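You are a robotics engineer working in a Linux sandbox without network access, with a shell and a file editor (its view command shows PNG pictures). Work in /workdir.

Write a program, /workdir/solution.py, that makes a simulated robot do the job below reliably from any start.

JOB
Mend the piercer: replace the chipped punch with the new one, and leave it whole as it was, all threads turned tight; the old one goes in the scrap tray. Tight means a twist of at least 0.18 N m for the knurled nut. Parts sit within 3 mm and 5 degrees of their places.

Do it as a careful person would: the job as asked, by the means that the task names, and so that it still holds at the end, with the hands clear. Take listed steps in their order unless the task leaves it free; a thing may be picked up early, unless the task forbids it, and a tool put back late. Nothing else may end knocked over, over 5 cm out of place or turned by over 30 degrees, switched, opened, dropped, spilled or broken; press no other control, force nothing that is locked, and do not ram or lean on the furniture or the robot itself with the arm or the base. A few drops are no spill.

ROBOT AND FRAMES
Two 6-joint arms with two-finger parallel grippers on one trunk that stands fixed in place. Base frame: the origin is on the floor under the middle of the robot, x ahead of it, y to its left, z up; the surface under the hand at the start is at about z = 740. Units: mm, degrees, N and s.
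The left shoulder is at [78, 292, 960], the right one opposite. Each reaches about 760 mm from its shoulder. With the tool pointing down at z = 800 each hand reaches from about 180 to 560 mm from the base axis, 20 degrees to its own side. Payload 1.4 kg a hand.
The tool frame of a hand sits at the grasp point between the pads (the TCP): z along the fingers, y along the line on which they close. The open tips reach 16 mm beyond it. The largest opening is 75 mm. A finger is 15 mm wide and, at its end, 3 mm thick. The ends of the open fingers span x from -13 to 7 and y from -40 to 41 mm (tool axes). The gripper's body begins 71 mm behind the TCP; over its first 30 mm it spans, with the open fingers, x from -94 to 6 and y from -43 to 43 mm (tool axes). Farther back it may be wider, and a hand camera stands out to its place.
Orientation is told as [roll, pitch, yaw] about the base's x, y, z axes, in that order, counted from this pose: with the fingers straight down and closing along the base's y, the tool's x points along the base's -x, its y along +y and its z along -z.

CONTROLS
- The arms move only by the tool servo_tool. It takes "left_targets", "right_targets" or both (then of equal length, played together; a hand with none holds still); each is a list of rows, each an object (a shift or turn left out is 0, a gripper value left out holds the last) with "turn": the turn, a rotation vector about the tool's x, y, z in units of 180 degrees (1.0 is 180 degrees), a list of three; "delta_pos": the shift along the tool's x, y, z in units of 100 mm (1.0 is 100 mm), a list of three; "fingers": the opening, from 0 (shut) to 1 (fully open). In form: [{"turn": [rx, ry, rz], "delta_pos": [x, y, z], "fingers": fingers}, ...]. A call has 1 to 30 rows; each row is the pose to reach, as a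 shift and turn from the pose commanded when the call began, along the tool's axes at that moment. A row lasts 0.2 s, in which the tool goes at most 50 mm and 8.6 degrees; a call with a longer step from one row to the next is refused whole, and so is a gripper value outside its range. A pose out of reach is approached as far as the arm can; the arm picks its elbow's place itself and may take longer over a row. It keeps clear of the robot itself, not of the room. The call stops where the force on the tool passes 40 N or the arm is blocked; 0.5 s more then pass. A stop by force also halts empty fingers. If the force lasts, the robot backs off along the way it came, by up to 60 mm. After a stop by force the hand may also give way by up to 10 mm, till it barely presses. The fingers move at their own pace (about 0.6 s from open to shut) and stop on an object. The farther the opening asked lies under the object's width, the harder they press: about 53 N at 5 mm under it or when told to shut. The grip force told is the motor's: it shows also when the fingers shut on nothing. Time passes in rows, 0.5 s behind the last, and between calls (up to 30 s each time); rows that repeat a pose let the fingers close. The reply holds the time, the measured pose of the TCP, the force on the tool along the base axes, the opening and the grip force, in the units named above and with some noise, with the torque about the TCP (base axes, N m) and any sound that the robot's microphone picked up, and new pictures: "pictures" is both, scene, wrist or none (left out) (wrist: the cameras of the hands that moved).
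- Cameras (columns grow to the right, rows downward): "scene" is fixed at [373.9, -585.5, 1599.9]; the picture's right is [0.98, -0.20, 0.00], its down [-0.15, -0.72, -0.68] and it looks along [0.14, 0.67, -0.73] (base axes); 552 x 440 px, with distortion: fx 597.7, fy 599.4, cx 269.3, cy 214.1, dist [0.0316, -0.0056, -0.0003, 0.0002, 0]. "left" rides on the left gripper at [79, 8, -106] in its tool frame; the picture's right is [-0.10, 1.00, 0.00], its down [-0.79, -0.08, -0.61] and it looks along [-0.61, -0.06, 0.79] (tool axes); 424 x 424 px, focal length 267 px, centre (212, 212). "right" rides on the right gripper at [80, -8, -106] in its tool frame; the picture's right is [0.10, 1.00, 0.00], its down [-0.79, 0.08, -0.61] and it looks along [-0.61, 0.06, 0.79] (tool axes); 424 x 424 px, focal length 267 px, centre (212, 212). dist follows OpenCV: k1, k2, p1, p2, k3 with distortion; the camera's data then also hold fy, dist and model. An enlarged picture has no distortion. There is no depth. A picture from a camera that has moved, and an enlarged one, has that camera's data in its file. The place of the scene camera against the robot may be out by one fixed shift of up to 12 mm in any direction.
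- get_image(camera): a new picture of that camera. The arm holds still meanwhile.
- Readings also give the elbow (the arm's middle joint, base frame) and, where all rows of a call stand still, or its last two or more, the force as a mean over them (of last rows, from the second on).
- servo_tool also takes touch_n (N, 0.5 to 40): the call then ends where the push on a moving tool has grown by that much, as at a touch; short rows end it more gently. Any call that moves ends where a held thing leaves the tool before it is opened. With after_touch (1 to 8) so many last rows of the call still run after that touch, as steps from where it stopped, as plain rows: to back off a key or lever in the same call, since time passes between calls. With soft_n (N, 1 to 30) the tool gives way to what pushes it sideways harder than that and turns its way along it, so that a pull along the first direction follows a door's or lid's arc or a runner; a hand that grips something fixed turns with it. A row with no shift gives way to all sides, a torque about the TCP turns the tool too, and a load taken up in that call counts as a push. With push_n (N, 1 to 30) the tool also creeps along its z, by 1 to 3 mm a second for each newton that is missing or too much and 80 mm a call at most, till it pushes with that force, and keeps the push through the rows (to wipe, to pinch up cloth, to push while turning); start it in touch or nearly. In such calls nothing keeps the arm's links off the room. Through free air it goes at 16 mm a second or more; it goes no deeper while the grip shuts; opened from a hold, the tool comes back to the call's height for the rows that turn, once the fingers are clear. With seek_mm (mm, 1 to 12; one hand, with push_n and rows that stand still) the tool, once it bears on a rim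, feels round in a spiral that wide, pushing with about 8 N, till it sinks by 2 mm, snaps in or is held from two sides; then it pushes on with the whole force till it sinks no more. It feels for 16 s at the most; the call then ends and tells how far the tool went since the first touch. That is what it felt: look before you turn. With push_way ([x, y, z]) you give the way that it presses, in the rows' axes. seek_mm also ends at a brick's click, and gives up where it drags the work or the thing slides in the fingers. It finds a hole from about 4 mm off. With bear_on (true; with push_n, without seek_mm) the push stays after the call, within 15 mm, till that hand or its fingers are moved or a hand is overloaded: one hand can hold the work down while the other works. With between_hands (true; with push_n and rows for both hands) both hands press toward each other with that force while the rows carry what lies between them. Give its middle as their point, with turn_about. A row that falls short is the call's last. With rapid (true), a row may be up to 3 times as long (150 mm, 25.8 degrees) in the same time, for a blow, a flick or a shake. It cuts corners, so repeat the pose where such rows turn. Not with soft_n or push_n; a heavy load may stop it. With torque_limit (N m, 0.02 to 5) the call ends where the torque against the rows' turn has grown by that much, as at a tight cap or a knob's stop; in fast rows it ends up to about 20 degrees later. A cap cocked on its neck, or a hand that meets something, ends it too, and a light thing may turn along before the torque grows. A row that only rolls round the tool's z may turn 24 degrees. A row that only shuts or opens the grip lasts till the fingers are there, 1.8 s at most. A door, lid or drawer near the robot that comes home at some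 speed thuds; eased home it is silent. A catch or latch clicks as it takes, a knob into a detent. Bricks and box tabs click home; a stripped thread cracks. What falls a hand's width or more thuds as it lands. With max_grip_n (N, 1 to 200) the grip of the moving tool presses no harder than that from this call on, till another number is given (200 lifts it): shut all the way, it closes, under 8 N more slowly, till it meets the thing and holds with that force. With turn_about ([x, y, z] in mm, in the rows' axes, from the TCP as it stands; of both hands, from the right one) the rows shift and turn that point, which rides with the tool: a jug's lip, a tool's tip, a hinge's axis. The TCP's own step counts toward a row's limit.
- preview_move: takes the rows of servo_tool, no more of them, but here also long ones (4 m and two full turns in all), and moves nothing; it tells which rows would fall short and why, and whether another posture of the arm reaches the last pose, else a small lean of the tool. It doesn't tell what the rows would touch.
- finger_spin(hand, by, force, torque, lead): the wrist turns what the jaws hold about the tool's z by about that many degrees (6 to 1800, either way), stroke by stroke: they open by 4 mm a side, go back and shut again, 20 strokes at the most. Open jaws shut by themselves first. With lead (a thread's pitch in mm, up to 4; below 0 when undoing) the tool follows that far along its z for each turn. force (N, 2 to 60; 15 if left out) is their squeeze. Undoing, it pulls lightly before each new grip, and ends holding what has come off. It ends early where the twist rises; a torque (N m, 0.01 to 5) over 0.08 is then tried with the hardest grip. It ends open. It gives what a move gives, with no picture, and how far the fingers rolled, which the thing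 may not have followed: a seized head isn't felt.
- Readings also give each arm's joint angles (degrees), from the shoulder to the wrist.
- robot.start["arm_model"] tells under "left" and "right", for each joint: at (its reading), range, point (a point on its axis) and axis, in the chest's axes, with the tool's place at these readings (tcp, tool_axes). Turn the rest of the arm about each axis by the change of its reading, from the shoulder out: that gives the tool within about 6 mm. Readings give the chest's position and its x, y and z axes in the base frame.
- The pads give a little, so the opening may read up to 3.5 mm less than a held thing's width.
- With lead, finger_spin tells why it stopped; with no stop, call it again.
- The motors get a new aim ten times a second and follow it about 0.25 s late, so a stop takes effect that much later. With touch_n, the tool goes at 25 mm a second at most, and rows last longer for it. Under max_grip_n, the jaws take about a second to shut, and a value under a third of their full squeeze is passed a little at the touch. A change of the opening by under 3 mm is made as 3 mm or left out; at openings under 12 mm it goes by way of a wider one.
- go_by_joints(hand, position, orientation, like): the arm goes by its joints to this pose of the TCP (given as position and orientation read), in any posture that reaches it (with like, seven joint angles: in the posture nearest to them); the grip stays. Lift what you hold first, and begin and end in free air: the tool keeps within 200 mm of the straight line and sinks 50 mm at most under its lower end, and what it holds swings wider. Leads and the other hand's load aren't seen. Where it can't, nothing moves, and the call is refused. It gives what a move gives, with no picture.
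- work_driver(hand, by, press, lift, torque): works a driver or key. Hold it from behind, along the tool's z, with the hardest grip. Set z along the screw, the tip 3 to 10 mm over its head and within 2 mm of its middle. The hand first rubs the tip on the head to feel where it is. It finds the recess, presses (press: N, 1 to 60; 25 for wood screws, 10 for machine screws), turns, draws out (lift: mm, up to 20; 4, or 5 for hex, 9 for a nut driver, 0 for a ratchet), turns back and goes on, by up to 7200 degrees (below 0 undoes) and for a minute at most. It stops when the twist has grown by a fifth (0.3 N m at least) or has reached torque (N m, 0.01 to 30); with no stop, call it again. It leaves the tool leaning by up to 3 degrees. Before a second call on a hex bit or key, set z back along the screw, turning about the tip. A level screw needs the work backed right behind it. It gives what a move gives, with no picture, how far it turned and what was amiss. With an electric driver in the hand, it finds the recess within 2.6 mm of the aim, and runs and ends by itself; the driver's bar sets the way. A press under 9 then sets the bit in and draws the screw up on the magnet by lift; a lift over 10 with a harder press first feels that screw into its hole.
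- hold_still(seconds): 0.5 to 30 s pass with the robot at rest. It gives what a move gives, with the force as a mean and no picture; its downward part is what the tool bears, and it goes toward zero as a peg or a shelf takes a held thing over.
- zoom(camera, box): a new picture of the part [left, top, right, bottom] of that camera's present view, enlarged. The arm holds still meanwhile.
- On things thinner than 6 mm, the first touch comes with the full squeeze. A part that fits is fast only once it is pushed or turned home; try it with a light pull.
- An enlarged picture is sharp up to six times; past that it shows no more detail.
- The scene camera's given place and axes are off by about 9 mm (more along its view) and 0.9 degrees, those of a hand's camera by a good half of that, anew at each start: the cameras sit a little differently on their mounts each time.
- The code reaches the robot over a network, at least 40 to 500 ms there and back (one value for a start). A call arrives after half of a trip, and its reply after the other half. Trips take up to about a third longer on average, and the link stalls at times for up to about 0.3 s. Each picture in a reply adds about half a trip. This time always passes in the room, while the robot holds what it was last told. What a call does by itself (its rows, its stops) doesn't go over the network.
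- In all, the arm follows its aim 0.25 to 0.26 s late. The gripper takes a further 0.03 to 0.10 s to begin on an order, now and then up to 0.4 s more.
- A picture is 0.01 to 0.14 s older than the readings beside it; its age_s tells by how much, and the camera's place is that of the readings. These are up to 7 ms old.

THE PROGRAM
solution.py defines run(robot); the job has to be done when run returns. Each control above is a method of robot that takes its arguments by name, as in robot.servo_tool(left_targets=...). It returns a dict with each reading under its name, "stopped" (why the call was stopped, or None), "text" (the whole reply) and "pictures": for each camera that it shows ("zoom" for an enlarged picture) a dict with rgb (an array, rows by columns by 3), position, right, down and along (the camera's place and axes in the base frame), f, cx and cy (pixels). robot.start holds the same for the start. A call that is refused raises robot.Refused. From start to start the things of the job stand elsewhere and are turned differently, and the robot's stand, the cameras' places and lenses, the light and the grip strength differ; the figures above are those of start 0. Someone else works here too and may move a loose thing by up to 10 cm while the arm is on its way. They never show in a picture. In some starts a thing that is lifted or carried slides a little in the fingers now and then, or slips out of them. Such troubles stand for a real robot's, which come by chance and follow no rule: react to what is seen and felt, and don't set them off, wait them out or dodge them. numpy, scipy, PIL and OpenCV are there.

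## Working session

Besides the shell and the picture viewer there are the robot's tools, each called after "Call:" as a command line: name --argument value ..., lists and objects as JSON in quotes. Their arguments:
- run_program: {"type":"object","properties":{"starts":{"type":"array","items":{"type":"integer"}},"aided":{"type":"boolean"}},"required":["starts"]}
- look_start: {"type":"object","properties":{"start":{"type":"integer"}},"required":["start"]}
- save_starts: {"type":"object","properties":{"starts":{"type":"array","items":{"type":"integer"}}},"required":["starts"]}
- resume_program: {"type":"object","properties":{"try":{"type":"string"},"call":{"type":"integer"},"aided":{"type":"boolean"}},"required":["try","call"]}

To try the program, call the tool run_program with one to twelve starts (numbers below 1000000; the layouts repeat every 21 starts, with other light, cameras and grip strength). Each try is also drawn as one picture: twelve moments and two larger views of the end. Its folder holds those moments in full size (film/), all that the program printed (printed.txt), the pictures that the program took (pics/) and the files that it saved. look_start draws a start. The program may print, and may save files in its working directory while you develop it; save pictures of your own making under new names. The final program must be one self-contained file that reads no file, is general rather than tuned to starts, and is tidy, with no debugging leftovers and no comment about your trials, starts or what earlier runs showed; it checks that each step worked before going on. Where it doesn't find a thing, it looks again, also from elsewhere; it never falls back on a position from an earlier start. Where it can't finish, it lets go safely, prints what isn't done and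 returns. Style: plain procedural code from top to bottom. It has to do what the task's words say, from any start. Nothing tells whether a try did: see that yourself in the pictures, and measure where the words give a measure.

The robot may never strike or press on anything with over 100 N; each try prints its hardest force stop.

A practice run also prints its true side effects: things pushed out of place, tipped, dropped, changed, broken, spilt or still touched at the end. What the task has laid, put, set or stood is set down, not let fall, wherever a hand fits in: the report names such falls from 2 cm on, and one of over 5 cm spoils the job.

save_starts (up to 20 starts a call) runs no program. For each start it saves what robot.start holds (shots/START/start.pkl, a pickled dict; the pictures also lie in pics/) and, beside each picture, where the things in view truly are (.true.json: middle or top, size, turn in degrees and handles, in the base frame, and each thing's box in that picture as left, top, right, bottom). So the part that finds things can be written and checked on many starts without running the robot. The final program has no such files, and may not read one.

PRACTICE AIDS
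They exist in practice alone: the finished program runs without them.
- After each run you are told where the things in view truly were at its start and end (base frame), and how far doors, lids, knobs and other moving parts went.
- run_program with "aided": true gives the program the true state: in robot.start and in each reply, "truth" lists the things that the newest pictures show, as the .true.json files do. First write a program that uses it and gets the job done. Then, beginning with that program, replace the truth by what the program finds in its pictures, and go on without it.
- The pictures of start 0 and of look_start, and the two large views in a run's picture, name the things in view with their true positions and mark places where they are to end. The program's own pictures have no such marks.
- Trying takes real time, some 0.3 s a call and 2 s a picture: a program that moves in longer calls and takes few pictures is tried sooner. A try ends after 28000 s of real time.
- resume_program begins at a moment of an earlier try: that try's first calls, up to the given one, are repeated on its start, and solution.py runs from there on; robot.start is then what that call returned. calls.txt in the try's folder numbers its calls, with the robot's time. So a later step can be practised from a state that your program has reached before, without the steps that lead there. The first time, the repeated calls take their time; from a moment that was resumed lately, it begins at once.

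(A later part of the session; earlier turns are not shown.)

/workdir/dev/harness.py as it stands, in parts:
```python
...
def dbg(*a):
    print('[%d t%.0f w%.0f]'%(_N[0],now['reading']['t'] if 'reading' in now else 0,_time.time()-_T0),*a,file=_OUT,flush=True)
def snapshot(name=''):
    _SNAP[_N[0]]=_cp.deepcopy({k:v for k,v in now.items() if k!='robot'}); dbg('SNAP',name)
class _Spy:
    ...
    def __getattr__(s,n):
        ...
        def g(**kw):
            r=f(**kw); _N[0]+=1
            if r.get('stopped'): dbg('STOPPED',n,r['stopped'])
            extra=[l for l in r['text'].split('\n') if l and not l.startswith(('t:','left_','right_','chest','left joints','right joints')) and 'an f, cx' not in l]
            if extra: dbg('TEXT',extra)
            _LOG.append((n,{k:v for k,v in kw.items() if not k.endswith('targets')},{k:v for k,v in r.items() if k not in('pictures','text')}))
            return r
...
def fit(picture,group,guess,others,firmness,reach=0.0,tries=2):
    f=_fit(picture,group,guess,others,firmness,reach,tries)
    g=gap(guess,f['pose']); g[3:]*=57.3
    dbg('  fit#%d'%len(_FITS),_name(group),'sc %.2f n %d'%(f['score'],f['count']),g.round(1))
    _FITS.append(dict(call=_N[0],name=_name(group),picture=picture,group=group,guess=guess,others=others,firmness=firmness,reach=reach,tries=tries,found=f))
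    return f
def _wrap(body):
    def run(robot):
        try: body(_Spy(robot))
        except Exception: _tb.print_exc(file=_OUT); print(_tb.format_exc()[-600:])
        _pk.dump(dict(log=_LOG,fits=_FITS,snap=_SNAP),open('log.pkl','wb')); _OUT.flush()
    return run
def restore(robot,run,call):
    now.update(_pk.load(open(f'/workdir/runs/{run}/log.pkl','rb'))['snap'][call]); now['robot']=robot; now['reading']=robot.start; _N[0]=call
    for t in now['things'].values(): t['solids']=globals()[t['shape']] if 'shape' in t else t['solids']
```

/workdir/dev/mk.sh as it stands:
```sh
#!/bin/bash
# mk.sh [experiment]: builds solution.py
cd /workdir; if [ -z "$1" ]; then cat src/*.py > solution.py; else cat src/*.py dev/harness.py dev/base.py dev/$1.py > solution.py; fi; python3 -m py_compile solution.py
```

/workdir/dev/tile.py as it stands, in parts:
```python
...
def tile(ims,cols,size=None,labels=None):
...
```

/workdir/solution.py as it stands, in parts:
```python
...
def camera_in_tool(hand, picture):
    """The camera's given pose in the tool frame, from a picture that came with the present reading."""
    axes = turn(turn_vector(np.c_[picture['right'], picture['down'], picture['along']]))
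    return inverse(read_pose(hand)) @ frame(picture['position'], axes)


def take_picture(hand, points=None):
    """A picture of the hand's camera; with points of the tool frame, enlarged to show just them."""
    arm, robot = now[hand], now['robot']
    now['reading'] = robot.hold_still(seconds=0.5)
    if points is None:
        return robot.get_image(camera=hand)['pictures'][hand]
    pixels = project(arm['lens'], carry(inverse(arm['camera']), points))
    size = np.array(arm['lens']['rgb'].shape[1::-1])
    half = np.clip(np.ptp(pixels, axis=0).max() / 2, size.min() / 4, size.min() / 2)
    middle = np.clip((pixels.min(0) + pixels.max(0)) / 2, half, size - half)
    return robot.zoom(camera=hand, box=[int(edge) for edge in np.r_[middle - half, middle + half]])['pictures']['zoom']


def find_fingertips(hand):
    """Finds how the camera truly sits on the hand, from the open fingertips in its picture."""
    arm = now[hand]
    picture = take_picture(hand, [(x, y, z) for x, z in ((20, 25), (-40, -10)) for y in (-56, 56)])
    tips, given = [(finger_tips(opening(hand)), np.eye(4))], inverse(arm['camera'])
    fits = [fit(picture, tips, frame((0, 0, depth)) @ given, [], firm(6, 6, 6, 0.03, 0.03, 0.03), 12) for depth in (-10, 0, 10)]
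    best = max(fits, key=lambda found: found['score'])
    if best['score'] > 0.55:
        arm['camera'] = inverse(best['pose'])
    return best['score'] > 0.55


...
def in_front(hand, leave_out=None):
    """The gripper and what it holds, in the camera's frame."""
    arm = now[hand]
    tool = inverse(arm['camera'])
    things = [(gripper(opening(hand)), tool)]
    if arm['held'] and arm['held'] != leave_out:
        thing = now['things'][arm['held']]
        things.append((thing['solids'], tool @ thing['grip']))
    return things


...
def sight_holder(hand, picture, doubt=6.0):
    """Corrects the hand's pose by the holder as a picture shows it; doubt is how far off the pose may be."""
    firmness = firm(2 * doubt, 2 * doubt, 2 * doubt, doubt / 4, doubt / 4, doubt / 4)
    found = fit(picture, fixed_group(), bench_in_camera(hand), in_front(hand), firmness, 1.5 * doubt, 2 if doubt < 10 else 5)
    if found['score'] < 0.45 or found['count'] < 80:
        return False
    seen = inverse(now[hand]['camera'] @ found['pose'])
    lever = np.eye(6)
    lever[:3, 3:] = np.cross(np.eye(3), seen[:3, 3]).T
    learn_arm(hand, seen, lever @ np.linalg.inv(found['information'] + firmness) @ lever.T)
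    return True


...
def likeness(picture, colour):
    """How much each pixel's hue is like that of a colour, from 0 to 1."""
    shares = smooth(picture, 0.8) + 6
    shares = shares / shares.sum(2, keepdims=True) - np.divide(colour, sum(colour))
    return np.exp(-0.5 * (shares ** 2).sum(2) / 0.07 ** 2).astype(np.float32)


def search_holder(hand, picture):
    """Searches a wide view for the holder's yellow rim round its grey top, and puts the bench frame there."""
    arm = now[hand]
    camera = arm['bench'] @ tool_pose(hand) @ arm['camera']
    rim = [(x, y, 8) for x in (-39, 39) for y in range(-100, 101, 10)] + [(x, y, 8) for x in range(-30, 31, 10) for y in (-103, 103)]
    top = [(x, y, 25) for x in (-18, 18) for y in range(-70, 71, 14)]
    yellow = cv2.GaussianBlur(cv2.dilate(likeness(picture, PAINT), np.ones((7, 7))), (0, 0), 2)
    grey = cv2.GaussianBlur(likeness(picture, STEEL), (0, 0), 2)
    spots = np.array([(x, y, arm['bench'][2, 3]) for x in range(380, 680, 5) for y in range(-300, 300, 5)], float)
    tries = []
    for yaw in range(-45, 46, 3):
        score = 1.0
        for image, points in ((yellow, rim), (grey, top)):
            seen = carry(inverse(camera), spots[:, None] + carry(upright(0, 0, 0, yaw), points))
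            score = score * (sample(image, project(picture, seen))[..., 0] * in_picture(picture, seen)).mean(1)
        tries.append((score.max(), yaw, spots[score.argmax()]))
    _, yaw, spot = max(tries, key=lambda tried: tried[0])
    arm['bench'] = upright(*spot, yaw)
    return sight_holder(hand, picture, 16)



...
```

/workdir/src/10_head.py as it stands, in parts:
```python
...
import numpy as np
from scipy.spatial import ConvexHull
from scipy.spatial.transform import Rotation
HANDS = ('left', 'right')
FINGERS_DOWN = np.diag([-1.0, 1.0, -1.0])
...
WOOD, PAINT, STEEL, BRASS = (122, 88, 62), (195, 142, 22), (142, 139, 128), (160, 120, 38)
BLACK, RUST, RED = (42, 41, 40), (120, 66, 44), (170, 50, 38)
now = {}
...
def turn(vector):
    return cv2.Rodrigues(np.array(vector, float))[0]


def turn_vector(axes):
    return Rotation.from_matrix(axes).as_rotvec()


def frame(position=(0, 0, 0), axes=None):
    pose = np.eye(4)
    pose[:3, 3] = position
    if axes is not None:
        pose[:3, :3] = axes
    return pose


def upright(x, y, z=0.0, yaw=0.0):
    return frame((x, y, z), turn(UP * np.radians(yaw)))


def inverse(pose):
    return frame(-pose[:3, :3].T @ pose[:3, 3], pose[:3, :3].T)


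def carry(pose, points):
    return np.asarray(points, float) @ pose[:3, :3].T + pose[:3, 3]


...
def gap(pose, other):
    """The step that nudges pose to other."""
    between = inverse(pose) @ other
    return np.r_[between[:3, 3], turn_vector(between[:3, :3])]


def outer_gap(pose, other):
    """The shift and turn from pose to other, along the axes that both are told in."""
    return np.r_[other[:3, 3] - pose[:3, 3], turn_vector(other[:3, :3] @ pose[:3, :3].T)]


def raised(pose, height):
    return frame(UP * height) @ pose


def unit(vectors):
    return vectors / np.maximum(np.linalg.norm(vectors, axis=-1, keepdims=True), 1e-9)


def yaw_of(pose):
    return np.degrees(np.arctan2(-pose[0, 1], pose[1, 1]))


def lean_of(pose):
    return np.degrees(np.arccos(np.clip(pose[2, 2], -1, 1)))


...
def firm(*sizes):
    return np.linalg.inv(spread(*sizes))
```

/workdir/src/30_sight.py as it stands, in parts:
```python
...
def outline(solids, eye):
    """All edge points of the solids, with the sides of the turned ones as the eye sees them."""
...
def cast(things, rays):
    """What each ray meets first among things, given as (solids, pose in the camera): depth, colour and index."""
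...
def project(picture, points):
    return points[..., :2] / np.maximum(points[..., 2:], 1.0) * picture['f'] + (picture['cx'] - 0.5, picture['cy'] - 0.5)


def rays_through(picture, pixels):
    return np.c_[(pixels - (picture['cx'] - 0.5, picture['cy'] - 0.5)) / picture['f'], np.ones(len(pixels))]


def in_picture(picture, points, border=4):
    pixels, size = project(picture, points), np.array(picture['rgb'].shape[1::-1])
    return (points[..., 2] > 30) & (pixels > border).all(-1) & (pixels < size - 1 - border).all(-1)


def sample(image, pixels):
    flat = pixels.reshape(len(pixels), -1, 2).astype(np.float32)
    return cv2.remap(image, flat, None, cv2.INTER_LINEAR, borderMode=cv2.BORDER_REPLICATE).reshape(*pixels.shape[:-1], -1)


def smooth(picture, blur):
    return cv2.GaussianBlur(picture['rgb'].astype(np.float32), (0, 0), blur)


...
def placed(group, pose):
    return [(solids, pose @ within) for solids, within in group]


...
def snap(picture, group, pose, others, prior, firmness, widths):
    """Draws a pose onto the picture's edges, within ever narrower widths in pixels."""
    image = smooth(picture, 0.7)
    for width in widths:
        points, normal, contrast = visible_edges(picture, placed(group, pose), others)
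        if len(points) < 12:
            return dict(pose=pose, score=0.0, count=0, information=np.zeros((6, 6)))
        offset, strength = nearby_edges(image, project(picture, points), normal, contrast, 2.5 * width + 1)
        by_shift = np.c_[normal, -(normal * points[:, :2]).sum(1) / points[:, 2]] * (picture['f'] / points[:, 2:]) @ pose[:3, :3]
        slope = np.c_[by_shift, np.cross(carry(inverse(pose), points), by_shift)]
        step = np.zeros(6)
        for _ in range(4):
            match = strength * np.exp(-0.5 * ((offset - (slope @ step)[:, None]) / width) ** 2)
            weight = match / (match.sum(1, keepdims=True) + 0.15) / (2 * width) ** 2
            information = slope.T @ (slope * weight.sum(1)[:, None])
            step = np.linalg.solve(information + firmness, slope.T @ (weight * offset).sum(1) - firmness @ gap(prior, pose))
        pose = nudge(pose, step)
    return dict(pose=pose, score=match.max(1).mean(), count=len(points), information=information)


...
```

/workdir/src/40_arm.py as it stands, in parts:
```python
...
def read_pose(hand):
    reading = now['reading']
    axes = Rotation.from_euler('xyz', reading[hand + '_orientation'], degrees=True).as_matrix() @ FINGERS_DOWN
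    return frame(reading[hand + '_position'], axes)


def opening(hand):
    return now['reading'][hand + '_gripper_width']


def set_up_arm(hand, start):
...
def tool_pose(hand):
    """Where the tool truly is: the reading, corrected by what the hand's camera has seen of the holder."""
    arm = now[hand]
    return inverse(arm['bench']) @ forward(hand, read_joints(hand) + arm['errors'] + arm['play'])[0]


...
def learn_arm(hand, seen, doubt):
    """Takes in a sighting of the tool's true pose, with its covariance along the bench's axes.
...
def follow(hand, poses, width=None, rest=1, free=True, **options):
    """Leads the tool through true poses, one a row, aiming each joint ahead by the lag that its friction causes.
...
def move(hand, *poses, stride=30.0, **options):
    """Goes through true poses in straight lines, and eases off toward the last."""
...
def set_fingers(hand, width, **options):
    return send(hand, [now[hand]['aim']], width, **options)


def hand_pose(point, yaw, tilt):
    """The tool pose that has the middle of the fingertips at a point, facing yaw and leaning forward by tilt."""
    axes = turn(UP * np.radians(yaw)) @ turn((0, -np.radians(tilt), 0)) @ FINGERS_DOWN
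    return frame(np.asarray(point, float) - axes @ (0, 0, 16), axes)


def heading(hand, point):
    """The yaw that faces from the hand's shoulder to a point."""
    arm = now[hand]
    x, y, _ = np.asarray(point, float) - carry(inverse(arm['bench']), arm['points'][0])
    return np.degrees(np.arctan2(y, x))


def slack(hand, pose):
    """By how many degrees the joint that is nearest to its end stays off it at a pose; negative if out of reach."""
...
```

View /workdir/mine/a.png

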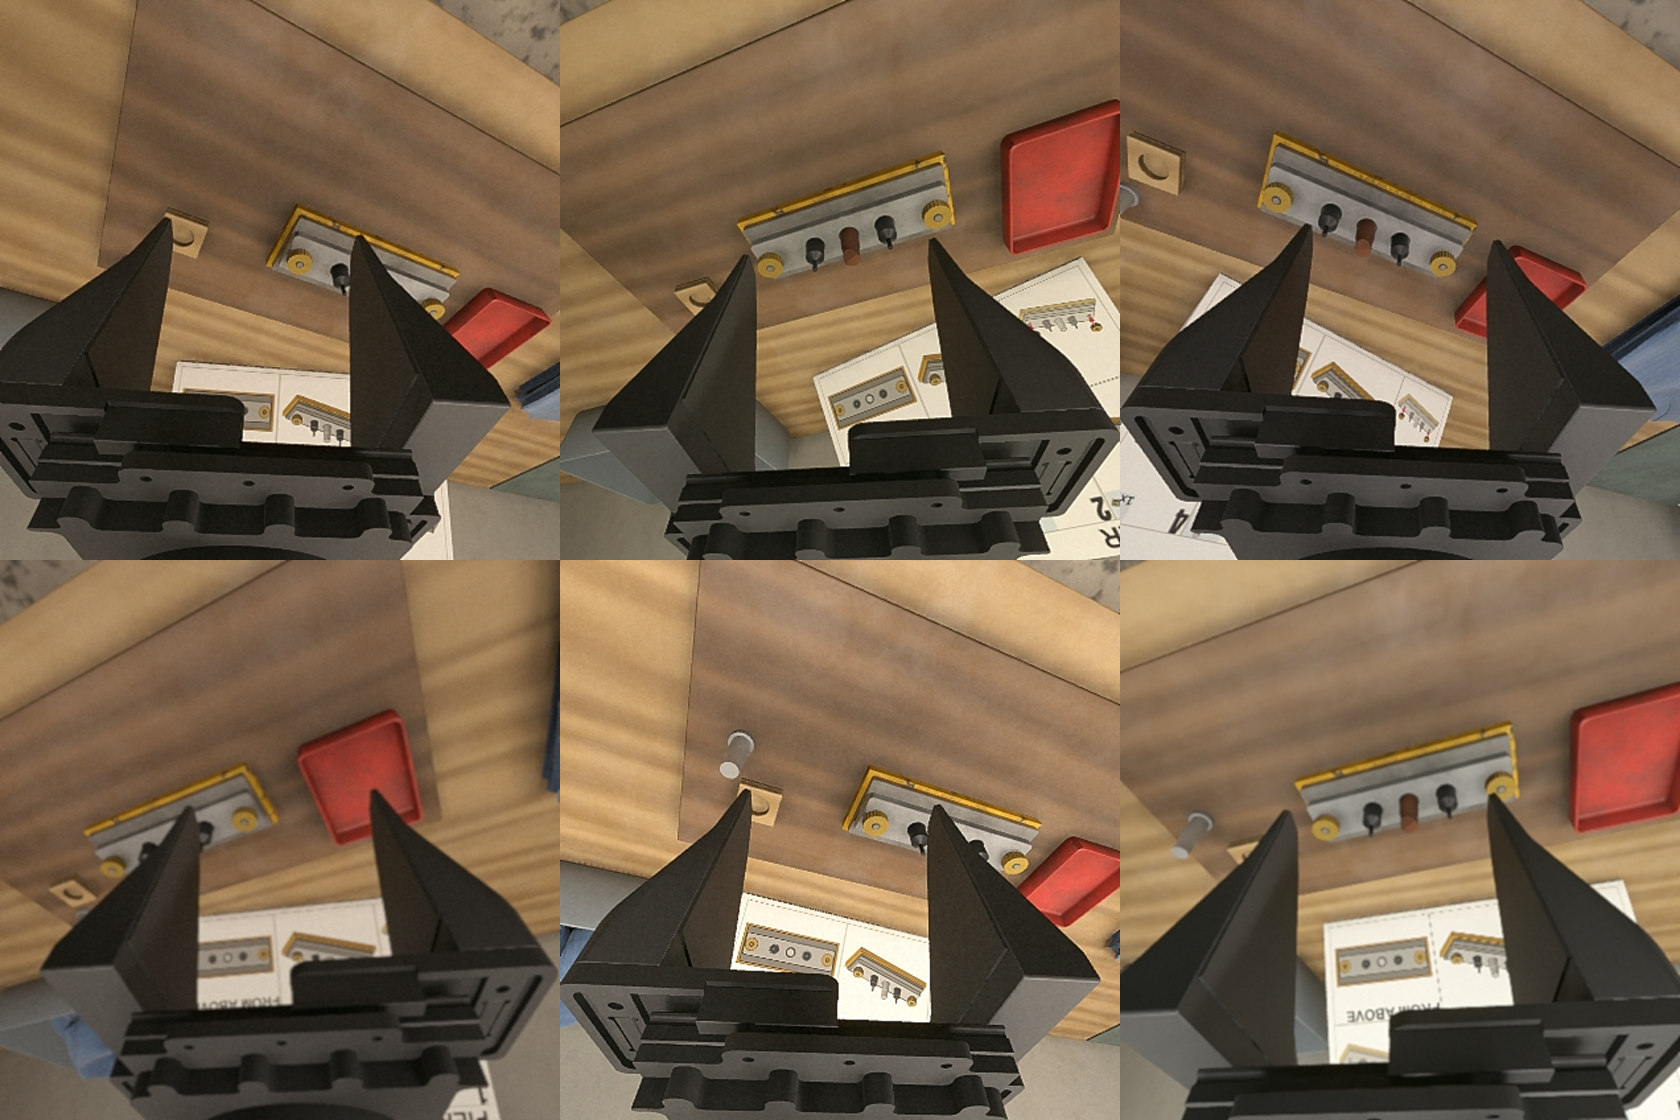

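```bash
cd /workdir && cat > src/20_shapes.py <<'EOF'
# ---------------------------------------------------------------- shapes of the parts and of the hand

def line(start, end, step):
    """Points along a straight edge, each with the edge's direction."""
    start, end = np.array(start, float), np.array(end, float)
    count = max(1, int(np.linalg.norm(end - start) / step + 0.37))
    share = (np.arange(count)[:, None] + 0.5) / count
    return np.c_[start + share * (end - start), np.tile(unit(end - start), (count, 1))]


def ring(y, z, radius, step):
    count = max(10, int(2 * np.pi * radius / step + 0.37))
    angle = np.arange(count) * 2 * np.pi / count
    cos, sin = np.cos(angle), np.sin(angle)
    return np.c_[radius * cos, y + radius * sin, z + 0 * cos, -sin, cos, 0 * cos]


def hull(corners, colour, edges=(), holes=()):
    planes = np.unique(np.round(ConvexHull(corners).equations, 7), axis=0)
    return dict(planes=planes, colour=colour, holes=holes, edges=np.vstack([np.zeros((0, 6)), *edges]))


def slab(width, length, bottom, top, colour, corner=0.5, holes=(), at=(0, 0)):
    """A plate with cut corners and with round holes, given as (y, radius), on its middle line."""
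    x, y = width / 2, length / 2
    rim = [(x, corner - y), (x, y - corner), (x - corner, y), (corner - x, y)]
    rim = [np.add(at, np.multiply(side, spot)) for side in (1, -1) for spot in rim]
    edges = [line((*a, z), (*b, z), 4.0 if np.hypot(*(a - b)) > 85 else 2.0)
             for a, b in zip(rim, rim[1:] + rim[:1]) for z in (bottom, top) if np.hypot(*(a - b)) > 3]
    return hull([(*spot, z) for spot in rim for z in (bottom, top)], colour, edges, holes)


def lathe(profile, colour, rims, y=0.0, step=2.0):
    """A turned shape from (radius, z) pairs; rims picks the pairs that show as edges."""
    edges = [ring(y, profile[k][1], profile[k][0], step) for k in rims]
    return dict(profile=profile, colour=colour, y=y, step=step, edges=np.vstack([np.zeros((0, 6)), *edges]))


def finger_tips(opening):
    solids = []
    for side in (-1, 1):
        corners = np.array([(6, 0, 16), (-6.7, 0, 16), (-41.4, 1.35, -25), (6, 1.35, -25),
                            (6, 2.7, 16), (-6.7, 2.7, 16), (-41.4, 3.5, -25), (6, 10, -25)])
        corners[:, 1] = side * (corners[:, 1] + opening / 2)
        edges = [line(corners[0], corners[1], 1.0), line(corners[1], corners[2], 2.0), line(corners[0], corners[4], 0.45),
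                 line(corners[4], (corners[4] + corners[7]) / 2, 1.0)]
        solids.append(hull(corners, BLACK, edges))
    return solids


def gripper(opening):
    """The gripper, a little oversize, for what it hides or may touch."""
    tip = [(6.5, -0.3, 17), (-7.5, -0.3, 17), (6.5, 3.5, 17), (-7.5, 3.5, 17), (6.5, 10, -15), (6.5, -0.3, -71), (-84, -0.3, -71)]
    root = [(6.5, 0, -3), (6.5, 7, -3), (-23, 0, -3), (6.5, 0, -71), (6.5, 48, -71), (-84, 0, -71), (-84, 48, -71)]
    solids = [hull([(x, side * (y + opening / 2), z) for x, y, z in part], BLACK) for side in (-1, 1) for part in (tip, root)]
    return solids + [hull([(x, y, z) for x in (-94, 9) for y in (-60, 60) for z in (-62, -100)], BLACK)]


HAND_CAMERA = slab(110, 50, -135, -98, BLACK, at=(55, 0))

STUDS, POCKETS = (-84.0, 84.0), (-36.0, 0.0, 36.0)
POCKET_FLOOR, BLOCK_TOP, PLATE_TOP, THREAD_TOP, STUD_TOP, PUNCH_TOP = 12.0, 20.0, 30.0, 37.5, 47.0, 68.0

HOLDER = ([slab(80.1, 210.2, 0, 11.1, PAINT), slab(71, 199.2, 11.1, BLOCK_TOP, STEEL, 2, [(y, 12.8) for y in POCKETS])]
          + [lathe([(12.8, 12), (12.8, BLOCK_TOP)], STEEL, [1], y) for y in POCKETS]
          + [lathe([(3.95, BLOCK_TOP), (3.95, 45), (2.5, STUD_TOP), (0, STUD_TOP)], STEEL, [0], y) for y in STUDS]
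          + [lathe([(12, 12), (12, 19.5), (8.8, 19.5), (8.8, 49.6), (2, 55.2), (2, 67.8), (0, 67.8)], BLACK, [1, 3, 5], y) for y in (-36, 36)])
PLATE_HOLES = [(y, 9.7) for y in POCKETS] + [(y, 4.9) for y in STUDS]
PLATE = [slab(43.6, 196.2, 0, 10, STEEL, 3, PLATE_HOLES)] + [lathe([(radius, 0), (radius, 10)], STEEL, [1], y) for y, radius in PLATE_HOLES]
NUT = [lathe([(4.3, 0), (8, 0), (8, 4.8), (12.67, 4.8), (12.67, 15), (4.3, 15), (4.3, 0)], BRASS, [1, 3, 4, 5], step=1.2)]
NEW_PUNCH = [lathe([(0, 0), (12, 0), (12, 7.5), (8.8, 7.5), (8.8, 44), (7.5, 50), (7.5, 56), (0, 56)], STEEL, [1, 2, 6], step=1.5)]
OLD_PUNCH = [lathe([(0, 0), (12, 0), (12, 7.5), (8.7, 7.5), (8.7, 44), (7.3, 51), (0, 51)], RUST, [1, 2], step=1.5)]
TRAY = ([slab(90, 120, 0, 4, RED)] + [slab(5, 122, 0, 25, RED, at=(x, 0)) for x in (-47.5, 47.5)]
        + [slab(92, 5, 0, 25, RED, at=(0, y)) for y in (-62.5, 62.5)])
STAND = [slab(44, 44, 0, 12, PINE, holes=[(0, 13)]), slab(40, 40, 0, 4, PINE), lathe([(13, 4), (13, 12)], PINE, [1])]


EOF
sed -i 's/^BLACK, RUST, RED = .*/BLACK, RUST, RED, PINE = (42, 41, 40), (120, 66, 44), (170, 50, 38), (190, 145, 90)/' src/10_head.py
cat > src/50_look.py <<'EOF'
# ---------------------------------------------------------------- looking

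def camera_in_tool(hand, picture):
    """The camera's given pose in the tool frame, from a picture that came with the present reading."""
    axes = turn(turn_vector(np.c_[picture['right'], picture['down'], picture['along']]))
    return inverse(read_pose(hand)) @ frame(picture['position'], axes)


def take_picture(hand, points=None):
    """A picture of the hand's camera; with points of the tool frame, enlarged to show just them."""
    arm, robot = now[hand], now['robot']
    now['reading'] = robot.hold_still(seconds=0.5)
    if points is None:
        return robot.get_image(camera=hand)['pictures'][hand]
    pixels = project(arm['lens'], carry(inverse(arm['camera']), points))
    size = np.array(arm['lens']['rgb'].shape[1::-1])
    half = np.clip(np.ptp(pixels, axis=0).max() / 2, size.min() / 4, size.min() / 2)
    middle = np.clip((pixels.min(0) + pixels.max(0)) / 2, half, size - half)
    return robot.zoom(camera=hand, box=[int(edge) for edge in np.r_[middle - half, middle + half]])['pictures']['zoom']


def find_fingertips(hand):
    """Finds how the camera truly sits on the hand, from the open fingertips in its picture."""
    arm = now[hand]
    picture = take_picture(hand, [(x, y, z) for x, z in ((20, 25), (-40, -10)) for y in (-56, 56)])
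    tips, given = [(finger_tips(opening(hand)), np.eye(4))], inverse(arm['camera'])
    fits = [fit(picture, tips, frame((0, 0, depth)) @ given, [], firm(6, 6, 6, 0.03, 0.03, 0.03), 12) for depth in (-10, 0, 10)]
    best = max(fits, key=lambda found: found['score'])
    if best['score'] > 0.55:
        arm['camera'] = inverse(best['pose'])
    return best['score'] > 0.55


def things_at(places, leave_out=None):
    return [(thing['solids'], thing['pose']) for thing in now['things'].values() if thing['place'] in places and thing is not leave_out]


def standing(leave_out=None):
    """All that is known to stand on the bench, as (solids, pose)."""
    return [(HOLDER, np.eye(4))] + things_at(('holder', 'board'), leave_out)


def edge_points(things):
    return np.vstack([carry(pose, outline(solids, np.array([-400.0, 0, 200]))[:, :3]) for solids, pose in things])


def in_front(hand, leave_out=None):
    """The gripper and what it holds, in the camera's frame."""
    tool, held = inverse(now[hand]['camera']), now[hand]['held']
    return [(gripper(opening(hand)), tool)] + ([(held['solids'], tool @ held['grip'])] if held and held is not leave_out else [])


def bench_in_camera(hand):
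    return inverse(tool_pose(hand) @ now[hand]['camera'])


def sight_holder(hand, picture, doubt=6.0):
    """Corrects the hand's pose by the holder as a picture shows it; doubt is how far off the pose may be."""
    firmness, view = firm(2 * doubt, 2 * doubt, 2 * doubt, doubt / 4, doubt / 4, doubt / 4), bench_in_camera(hand)
    group, others = [(HOLDER, np.eye(4))] + things_at(['holder']), in_front(hand) + placed(things_at(['board']), view)
    found = fit(picture, group, view, others, firmness, 1.5 * doubt, 2 if doubt < 10 else 5)
    if found['score'] < 0.45 or found['count'] < 120:
        return False
    seen = inverse(now[hand]['camera'] @ found['pose'])
    lever = np.eye(6)
    lever[:3, 3:] = np.cross(np.eye(3), seen[:3, 3]).T
    learn_arm(hand, seen, lever @ np.linalg.inv(found['information'] + firmness) @ lever.T)
    return True


def look(hand, doubt=6.0):
    picture = take_picture(hand)
    now[hand]['sighted'] = sight_holder(hand, picture, doubt)
    return picture


def sight(hand, picture, thing, guess, firmness, reach=0.0):
    """The pose of a thing near a guess, as a picture shows it, and the score of that."""
    view = bench_in_camera(hand)
    others = in_front(hand, thing) + placed(standing(thing), view)
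    found = fit(picture, [(thing['solids'], np.eye(4))], view @ guess, others, firmness, reach)
    return inverse(view) @ found['pose'], found['score'] * min(1, found['count'] / 40)


def sight_grip(hand):
    """Finds how the held thing sits in the fingers, and says whether it was seen there."""
    thing = now[hand]['held']
    middle = edge_points([(thing['solids'], thing['grip'])])
    picture = take_picture(hand, np.vstack([middle - 6, middle + 6]))
    pose, score = sight(hand, picture, thing, tool_pose(hand) @ thing['grip'], firm(5, 2, 5, 1, 4, 1), 6)
    if score > SEEN:
        thing['grip'] = inverse(tool_pose(hand)) @ pose
    return score > SEEN


def likeness(picture, colour):
    """How much each pixel's hue is like that of a colour, from 0 to 1."""
    shares = smooth(picture, 0.8) + 6
    shares = shares / shares.sum(2, keepdims=True) - np.divide(colour, sum(colour))
    return np.exp(-0.5 * (shares ** 2).sum(2) / 0.07 ** 2).astype(np.float32)


def mean_at(picture, image, points):
    return (sample(image, project(picture, points))[..., 0] * in_picture(picture, points)).mean(1)


def search_holder(hand, picture):
    """Searches a wide view for the holder's yellow rim round its grey top, and puts the bench frame there."""
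    arm = now[hand]
    base = inverse(arm['bench'] @ tool_pose(hand) @ arm['camera'])
    rim = [(x, y, 8) for x in (-39, 39) for y in range(-100, 101, 10)] + [(x, y, 8) for x in range(-30, 31, 10) for y in (-103, 103)]
    top = [(x, y, 25) for x in (-18, 18) for y in range(-70, 71, 14)]
    yellow = cv2.GaussianBlur(cv2.dilate(likeness(picture, PAINT), np.ones((7, 7))), (0, 0), 2)
    grey = cv2.GaussianBlur(likeness(picture, STEEL), (0, 0), 2)
    spots = np.array([(x, y, arm['bench'][2, 3]) for x in range(380, 680, 5) for y in range(-300, 300, 5)], float)
    tries = []
    for yaw in range(-45, 46, 3):
        score = np.prod([mean_at(picture, image, carry(base, spots[:, None] + carry(upright(0, 0, 0, yaw), points)))
                         for image, points in ((yellow, rim), (grey, top))], 0)
        tries.append((score.max(), yaw, spots[score.argmax()]))
    _, yaw, spot = max(tries, key=lambda tried: tried[0])
    arm['bench'] = upright(*spot, yaw)
    return sight_holder(hand, picture, 16)


def search(hand, picture, thing):
    """Searches a wide view for a loose thing, first by its colour and then by its edges; says whether it is there."""
    view, size = bench_in_camera(hand), picture['rgb'].shape[1::-1]
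    pixels = np.stack(np.meshgrid(*[np.arange(1.5, length, 4) for length in size]), -1)
    known = cast(in_front(hand) + placed(standing(thing), view), rays_through(picture, pixels.reshape(-1, 2)))[2] >= 0
    known = cv2.resize(cv2.dilate(known.reshape(pixels.shape[:2]).astype(np.float32), np.ones((3, 3))), size)
    points = edge_points([(thing['solids'], np.eye(4))])
    points = 0.75 * points[::len(points) // 30] + 0.25 * points.mean(0)
    match = likeness(picture, thing['solids'][0]['colour']) ** 2
    match = (cv2.GaussianBlur(match, (0, 0), 1.5) - cv2.GaussianBlur(match, (0, 0), 0.5 * np.ptp(points, axis=0).max())) * (1 - known)
    spots = np.array([(x, y, 0) for x in range(-200, 170, 5) for y in range(-330, 331, 5)], float)
    scores = np.array([mean_at(picture, match, carry(view, spots[:, None] + carry(stance, points))) for stance in thing['stances']])
    found = []
    while len(found) < 4 and scores.max() > 0.08:
        stance, spot = np.unravel_index(scores.argmax(), scores.shape)
        scores[:, np.linalg.norm(spots - spots[spot], axis=1) < 25] = 0
        found.append(sight(hand, picture, thing, frame(spots[spot]) @ thing['stances'][stance], firm(10, 10, 2, 0.5, 0.5, 10), 8))
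    pose, score = max(found, key=lambda tried: tried[1], default=(None, 0))
    if score > SEEN:
        thing.update(place='board', pose=pose)
    return score > SEEN


EOF
cat >> src/10_head.py <<'EOF'
EOF
sed -i 's/^now = {}/SEEN = 0.45\n\nnow = {}/' src/10_head.py
cat > src/60_reach.py <<'EOF'
# ---------------------------------------------------------------- getting about

class Stuck(Exception):
    pass


def side_of(hand):
    return 1 if hand == 'left' else -1


def tips(pose):
    return carry(pose, (0, 0, 16))


def aloft(hand, pose):
    """The pose, raised till the fingers and their load pass over everything."""
    held = now[hand]['held']
    lowest = min(tips(pose)[2], edge_points([(held['solids'], pose @ held['grip'])])[:, 2].min() if held else np.inf)
    return raised(pose, max(0.0, PUNCH_TOP + 17 - lowest))


def rise(hand):
    """Lifts the hand straight up till it is clear of everything."""
    here = tool_pose(hand)
    goal = aloft(hand, here)
    return goal[2, 3] - here[2, 3] < 8 or move(hand, goal, stride=10, free=False)


def park(hand):
    if not now[hand]['parked']:
        rise(hand)
        move(hand, hand_pose((-190, 330 * side_of(hand), 215), -10 * side_of(hand), 0), stride=40)
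    now[hand]['parked'] = True


def travel(hand, pose, width=None):
    """Brings the hand to a place above a pose, with the other hand out of the way."""
    park(HANDS[hand == 'left'])
    now[hand]['parked'] = False
    return rise(hand) and move(hand, aloft(hand, pose), width=width)


def clearance(pose, width, points):
    """How near the gripper and its camera come to points."""
    points = carry(inverse(pose), points[points[:, 2] > tips(pose)[2] - 3])
    return min((points @ solid['planes'][:, :3].T + solid['planes'][:, 3]).max(1).min(initial=99)
               for solid in gripper(width) + [HAND_CAMERA])


def ease(hand, pose, width, points):
    """How easily the hand takes a pose: 1 is with room to spare for joints and fingers, below 0 not at all."""
    return min(1.0, slack(hand, pose) / 10, slack(hand, raised(pose, 50)) / 6, (clearance(pose, width, points) - 1) / 6)


def turned(pose, yaw):
    return pose @ upright(0, 0, 0, yaw)


def easiest(hand, thing, pose, grip):
    """The best way for a hand to hold a thing at a pose: its ease, and that pose turned as the thing's symmetry allows."""
    points, facing = edge_points(standing(thing)), heading(hand, pose[:3, 3])
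    best = (-np.inf, pose)
    off = [(yaw_of(pose) + yaw - facing + 180) % 360 - 180 for yaw in thing['turns']]
    for yaw in sorted(off, key=abs)[:9]:
        tried = turned(pose, facing + yaw - yaw_of(pose))
        best = max(best, (ease(hand, tried @ inverse(grip), thing['width'] + 16, points) - abs(yaw) / 400, tried), key=lambda pair: pair[0])
    return best


def grip_of(thing, tilt):
    """The pose of a thing in the tool frame, when the hand takes it leaning by tilt."""
    return inverse(hand_pose((0, 0, thing['depth'] + 6 * np.sin(np.radians(tilt))), 0, tilt))
EOF
echo
```

```text
(no output)
```

```bash
cd /workdir && python3 - <<'EOF'
s=open('src/60_reach.py').read()
s=s[:s.index('def clearance')]
s+='''def clearance(pose, width, points):
    """How near the gripper and its camera come to points."""
    points = carry(inverse(pose), points[points[:, 2] > tips(pose)[2] - 3])
    return min((points @ solid['planes'][:, :3].T + solid['planes'][:, 3]).max(1).min(initial=99)
               for solid in gripper(width) + [HAND_CAMERA])


def ease(hand, pose, width, points):
    """How easily the hand takes a pose: 1 is with room to spare for joints and fingers, below 0 not at all."""
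    return min(1.0, slack(hand, pose) / 10, slack(hand, raised(pose, 50)) / 6, (clearance(pose, width, points) - 1) / 6)


def easiest(hand, thing, pose, grip):
    """How easily a hand holds a thing at a pose, and that pose turned the best way that the thing's symmetry allows."""
    points, facing = edge_points(standing(thing)), heading(hand, pose[:3, 3])
    turns = [pose @ upright(0, 0, 0, yaw) for yaw in thing['turns']]
    aside = [abs((yaw_of(turned @ inverse(grip)) - facing + 180) % 360 - 180) for turned in turns]
    best, chosen = -np.inf, pose
    for k in np.argsort(aside):
        if aside[k] < 115 and best < 1 - aside[k] / 400:
            value = ease(hand, turns[k] @ inverse(grip), thing['width'] + SPARE, points) - aside[k] / 400
            best, chosen = (value, turns[k]) if value > best else (best, chosen)
    return best, chosen


def grip_of(thing, tilt):
    """The pose of a thing in the tool frame, when the hand takes it leaning by tilt."""
    return inverse(hand_pose((0, 0, thing['depth'] + 6 * np.sin(np.radians(tilt))), thing['across'], tilt))


def plan_move(thing, target):
    """The best way to take a thing to a target: its ease, the hand, the grip, and the thing's pose as that grip meets it."""
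    best = (-np.inf, None, None, None)
    for tilt in range(10, 41, 5):
        for hand in HANDS:
            grip = grip_of(thing, tilt)
            here, start = easiest(hand, thing, thing['pose'], grip)
            if here - tilt / 80 > best[0]:
                value = min(here, easiest(hand, thing, target, grip)[0]) - tilt / 80
                best = (value, hand, grip, start) if value > best[0] else best
    return best


def free_spot(thing, x, y):
    """An upright pose for a thing on the near strip of the board, close to x, y and well clear of all else."""
    others, own = cKDTree(edge_points(standing(thing))[:, :2]), edge_points([(thing['solids'], np.eye(4))])[::3, :2]
    spots = [(a, b) for a in range(-135, -70, 10) for b in range(-220, 221, 10) if abs(b) + own[:, 1].max() < 250]
    return upright(*min(spots, key=lambda spot: np.hypot(spot[0] - x, spot[1] - y) - 20 * min(35, others.query(own + spot)[0].min())))


'''
open('src/60_reach.py','w').write(s)
s=open('src/10_head.py').read()
s=s.replace('import ConvexHull','import ConvexHull, cKDTree').replace('SEEN = 0.45\n','SEEN = 0.45\nSPARE = 16.0\n')
open('src/10_head.py','w').write(s)
EOF
cat > src/70_handle.py <<'EOF'
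# ---------------------------------------------------------------- finding, taking and putting

def survey(hand):
    """Finds the hand's camera on the hand and the holder on the bench, from one place after another."""
    arm, side = now[hand], side_of(hand)
    for x, y, z in ((-110, 90, 200), (-150, 180, 230), (-130, 0, 230), (-60, 120, 170)):
        travel(hand, hand_pose((x, y * side, z), -15 * side, 4), 75)
        arm['calibrated'] = arm['calibrated'] or find_fingertips(hand)
        if arm['calibrated'] and search_holder(hand, take_picture(hand)):
            return
    raise Stuck('the %s hand does not see the punch holder' % hand)


def review(hand, picture):
    """Searches a picture for all the loose things."""
    for thing in now['things'].values():
        if thing['place'] in ('board', None):
            search(hand, picture, thing)


def locate(thing):
    """Looks for a thing whose place is not known, from one place after another, and first where it is most likely."""
    views = [(x, y) for x in (-15, -130) for y in (-180, -60, 60, 180)]
    for x, y in sorted(views, key=lambda view: np.linalg.norm(thing['pose'][:2, 3] - view - (30, 0))):
        if thing['place']:
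            break
        hand = min(HANDS, key=lambda hand: abs(heading(hand, (x, y, 0))) + 360 * bool(now[hand]['held']))
        travel(hand, hand_pose((x, y, 170), -10 * side_of(hand), 0), 75)
        review(hand, look(hand, 10))
    if not thing['place']:
        raise Stuck('the %s is not to be found' % thing['name'])


def confirm(hand, thing, reach):
    """Looks whether a thing stands where it should, and corrects its pose."""
    pose, score = sight(hand, look(hand, reach), thing, thing['pose'], firm(8, 8, 2, 1, 1, 8 * (len(thing['turns']) == 2) + 0.1), reach)
    if score > SEEN:
        thing['pose'] = pose
    return score > SEEN


def hand_at(hand, thing, grip, height=0.0):
    return raised(level(thing['pose']) @ inverse(grip), height)


def level(pose):
    return upright(*pose[:3, 3], yaw_of(pose))


def holding(hand):
    """Whether the fingers still have their thing; if not, its place is no longer known."""
    thing = now[hand]['held']
    if thing and opening(hand) < thing['width'] - 5:
        thing.update(place=None, pose=level(tool_pose(hand) @ thing['grip']))
        now[hand]['held'] = None
    return bool(now[hand]['held'])


def shut_on(hand, thing, force):
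    """Shuts the fingers on a thing that stands between them, and says whether they have it."""
    pose = inverse(tool_pose(hand)) @ thing['pose']
    set_fingers(hand, 0, max_grip_n=force)
    if not -4 < opening(hand) - thing['width'] < 2:
        set_fingers(hand, thing['width'] + SPARE)
        return False
    pose = inverse(tool_pose(hand)) @ thing['pose']
    pose[1, 3] = 0
    thing['grip'], thing['place'], now[hand]['held'] = pose, 'hand', thing
    return True


def let_go(hand, place):
    thing = now[hand]['held']
    thing.update(place=place, pose=tool_pose(hand) @ thing['grip'])
    now[hand]['held'] = None
    set_fingers(hand, thing['width'] + SPARE)


def reach_for(hand, thing, grip):
    """Brings the open fingers round a thing, looking on the way; says whether the thing is there."""
    travel(hand, hand_at(hand, thing, grip), thing['width'] + SPARE)
    for reach, height in ((12, thing['height'] - thing['depth'] + 4), (6, 0), (4, 0), (4, 0), (4, 0)):
        if not confirm(hand, thing, reach):
            return False
        goal = hand_at(hand, thing, grip, height)
        off = gap(goal, tool_pose(hand))
        if height == 0 and np.linalg.norm(off[:3]) < 2.5:
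            break
        move(hand, goal, stride=8)
    return True


def take(hand, thing, grip):
    if not reach_for(hand, thing, grip):
        thing['place'] = None
        return False
    return shut_on(hand, thing, 200)


def load_off(hand, target):
    """How far the held thing is from a target."""
    return (tool_pose(hand) @ now[hand]['held']['grip'])[:3, 3] - target[:3, 3]


def lower(hand, target, step, **options):
    """Lowers the held thing straight down onto a target, and a little beyond."""
    goal = target @ inverse(now[hand]['held']['grip'])
    return follow(hand, [raised(goal, z) for z in np.arange(load_off(hand, target)[2] - step, -4 - step, -step)], free=False, **options)


def put(hand, thing, target, rim):
    """Sets the held thing down at a target; rim is how high above that it meets what it fits into."""
    target = easiest(hand, thing, target, thing['grip'])[1]
    travel(hand, target @ inverse(thing['grip']))
    if not holding(hand):
        return False
    look(hand, 12)
    sight_grip(hand)
    for _ in range(5):
        move(hand, raised(target, rim + 16) @ inverse(thing['grip']), raised(target, rim + 6) @ inverse(thing['grip']), stride=5)
        look(hand)
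        sight_grip(hand)
        dbg('hover', load_off(hand, target))
        if np.hypot(*load_off(hand, target)[:2]) < (1.3 if rim else 6):
            break
    snapshot('hover')
    lower(hand, target, 2.0)
    dbg('lowered', load_off(hand, target), now['reading'][hand + '_force'])
    look(hand)
    sight_grip(hand)
    dbg('lowered', load_off(hand, target))
    if load_off(hand, target)[2] > 2.5:
        raise Stuck('not down')
    let_go(hand, 'holder' if rim else 'board')
    thing['pose'] = upright(*thing['pose'][:2, 3], target[2, 3], yaw_of(thing['pose']))
    rise(hand)
    return confirm(hand, thing, 6)


def bring(thing, target, rim=0.0):
    hand = next((hand for hand in HANDS if now[hand]['held'] is thing), None)
    if not hand:
        locate(thing)
        value, hand, grip, thing['pose'] = plan_move(thing, target)
        dbg('plan', thing['name'], value, hand, lean_of(grip @ frame(axes=FINGERS_DOWN)), yaw_of(thing['pose']))
        if not take(hand, thing, grip):
            raise Stuck('take')
        dbg('took', opening(hand), thing['grip'][:3, 3])
        snapshot('took')
    if not put(hand, thing, target, rim):
        raise Stuck('put')
    snapshot('put ' + thing['name'])


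EOF
cat > src/80_nuts.py <<'EOF'
# ---------------------------------------------------------------- the nuts

def plan_strokes(nut):
    """The hand, its tilt and the ends of its swing for turning a nut on its stud."""
    points, best = edge_points(standing(nut)), (-np.inf,)
    for tilt in range(5, 36, 5):
        for hand in HANDS:
            facing, ends = heading(hand, nut['pose'][:3, 3]), []
            for way in (-1, 1):
                swing = 0
                while swing < 90 and ease(hand, upright(*nut['pose'][:3, 3], facing + way * (swing + 10)) @ inverse(grip_of(nut, tilt)),
                                          nut['width'] + SPARE, points) > 0.7:
                    swing += 10
                ends.append(facing + way * swing)
            best = max(best, (ends[1] - ends[0] - 3 * tilt, hand, tilt, *ends))
    return best[1:]


def swing(hand, nut, grip, start, end, sink=0.0, **options):
    """Turns the hand round a nut's stud from one yaw to another."""
    yaws = np.linspace(start, end, 1 + int(np.ceil(abs(end - start) / 7.5)))[1:]
    return follow(hand, [upright(0, nut['stud'], nut['pose'][2, 3] - sink, yaw) @ inverse(grip) for yaw in yaws], **options)


def gauge(hand, nut):
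    """Measures how high a nut sits on its stud; says whether it is there."""
    guess = upright(0, nut['stud'], nut['pose'][2, 3], yaw_of(nut['pose']))
    pose, score = sight(hand, look(hand, 4), nut, guess, firm(0.2, 0.2, 5, 0.5, 0.5, 0.1))
    nut['pose'] = raised(guess, pose[2, 3] - guess[2, 3]) if score > SEEN else guess
    dbg('gauge', nut['pose'][2, 3], gap(nut['pose'] @ inverse(nut['grip']), tool_pose(hand))[:3])
    return score > SEEN


def unscrew(nut):
    """Turns a nut off its thread and lifts it from the stud."""
    hand, tilt, low, high = plan_strokes(nut)
    dbg('strokes', hand, tilt, low, high)
    grip = nut['grip'] = grip_of(nut, tilt)
    nut['pose'] = upright(*nut['pose'][:3, 3], low)
    reach_for(hand, nut, grip)
    for _ in range(40):
        if not gauge(hand, nut):
            raise Stuck('nut gone')
        set_fingers(hand, 0, max_grip_n=40)
        swing(hand, nut, grip, low, high, free=False)
        if nut['pose'][2, 3] > THREAD_TOP - 0.5:
            pose = upright(0, nut['stud'], THREAD_TOP, high)
            start = tool_pose(hand)
            move(hand, raised(pose @ inverse(grip), 14), stride=3, free=False)
            dbg('pulled', tool_pose(hand)[2, 3] - start[2, 3])
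            if tool_pose(hand)[2, 3] - start[2, 3] > 7:
                nut['grip'] = inverse(start) @ pose
                nut['place'], now[hand]['held'] = 'hand', nut
                return
            move(hand, pose @ inverse(grip), stride=5, free=False)
        set_fingers(hand, nut['width'] + SPARE)
        swing(hand, nut, grip, high, low)
    raise Stuck('the %s does not come off' % nut['name'])


def twist(hand):
    return now['reading'][hand + '_wrist_torque'][2]


def screw_on(nut):
    """Runs a nut down its stud and tightens it."""
    hand, tilt, low, high = plan_strokes(nut)
    dbg('strokes', hand, tilt, low, high)
    grip = nut['grip'] = grip_of(nut, tilt)
    nut['pose'] = upright(*nut['pose'][:3, 3], high)
    reach_for(hand, nut, grip)
    for _ in range(40):
        if not gauge(hand, nut):
            raise Stuck('nut gone')
        if nut['pose'][2, 3] > PLATE_TOP + 0.35:
            set_fingers(hand, 0, max_grip_n=25)
            swing(hand, nut, grip, high, low, 1.0, free=False)
            dbg('twist', twist(hand))
        else:
            set_fingers(hand, 0, max_grip_n=200)
            for yaw in np.arange(high, low + 5, -6):
                swing(hand, nut, grip, yaw, yaw - 6, free=False, rest=2)
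                dbg('twist', twist(hand))
                if twist(hand) > 0.38:
                    set_fingers(hand, nut['width'] + SPARE)
                    gauge(hand, nut)
                    return
        set_fingers(hand, nut['width'] + SPARE)
        swing(hand, nut, grip, low, high)
    raise Stuck('the %s does not go tight' % nut['name'])


EOF
cat > src/90_run.py <<'EOF'
# ---------------------------------------------------------------- the job

def add_thing(name, solids, place, pose, **traits):
    height = edge_points([(solids, np.eye(4))])[:, 2].max()
    now['things'][name] = {'name': name, 'solids': solids, 'place': place, 'pose': pose, 'height': height, 'across': 0,
                           'turns': range(0, 360, 15), 'stances': [np.eye(4)], **traits}
    return now['things'][name]


def flat(span, step):
    return [upright(0, 0, 0, yaw) for yaw in np.arange(-span / 2, span / 2, step)]


def get_ready(robot):
    now.update(robot=robot, reading=robot.start, things={})
    add_thing('tray', TRAY, None, upright(0, 200), stances=flat(180, 12))
    add_thing('stand', STAND, None, upright(0, -200), stances=flat(90, 15))
    add_thing('new punch', NEW_PUNCH, None, upright(0, -200), width=17.6, depth=20)
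    add_thing('chipped punch', OLD_PUNCH, 'holder', upright(0, 0, POCKET_FLOOR), width=17.6, depth=20)
    add_thing('plate', PLATE, 'holder', upright(0, 0, BLOCK_TOP), width=44, depth=1.5, across=90, turns=(0, 180), stances=flat(180, 5))
    for side, y in zip(('right', 'left'), STUDS):
        add_thing(side + ' nut', NUT, 'holder', upright(0, y, PLATE_TOP), width=26, depth=4.0, stud=y)
    for hand in HANDS:
        set_up_arm(hand, robot.start)
        lens = robot.start['pictures'][hand]
        now[hand].update(lens=lens, camera=camera_in_tool(hand, lens), calibrated=False, parked=False, bench=upright(500, 0, 752),
                         doubt=np.diag(np.r_[np.radians([1.5, 3, 3, 4, 2, 2]), 40, 40, 6, np.radians(10)] ** 2))
    for hand in HANDS:
        park(hand)
    for hand, name in (('right', 'new punch'), ('left', 'tray')):
        survey(hand)
        locate(now['things'][name])
EOF
cat > dev/base.py <<'EOF'
def err(hand,goal):
    e=outer_gap(goal,tool_pose(hand)); e[3:]*=57.3; return e.round(1)
def state():
    for t in now['things'].values(): dbg('  ',t['name'],t['place'],t['pose'][:3,3],'yaw %.0f lean %.1f'%(yaw_of(t['pose']),lean_of(t['pose'])))
EOF
python3 - <<'EOF'
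s=open('/workdir/dev/harness.py').read()
s=s[:s.index("    for t in now['things'].values(): t['solids']=globals()")]+"""    for t in now['things'].values(): t['solids']=dict(tray=TRAY,stand=STAND,plate=PLATE,nut=NUT).get(t['name'].split()[-1],NEW_PUNCH if 'new' in t['name'] else OLD_PUNCH)
"""
open('/workdir/dev/harness.py','w').write(s)
EOF
cat > dev/e11.py <<'EOF'
def body(robot):
    get_ready(robot); state(); snapshot('ready')
    T=now['things']
    new=T['new punch']
    bring(new,free_spot(new,-100,-180)); state()
run=_wrap(body)
EOF
dev/mk.sh e11
```

```text
(no output)
```

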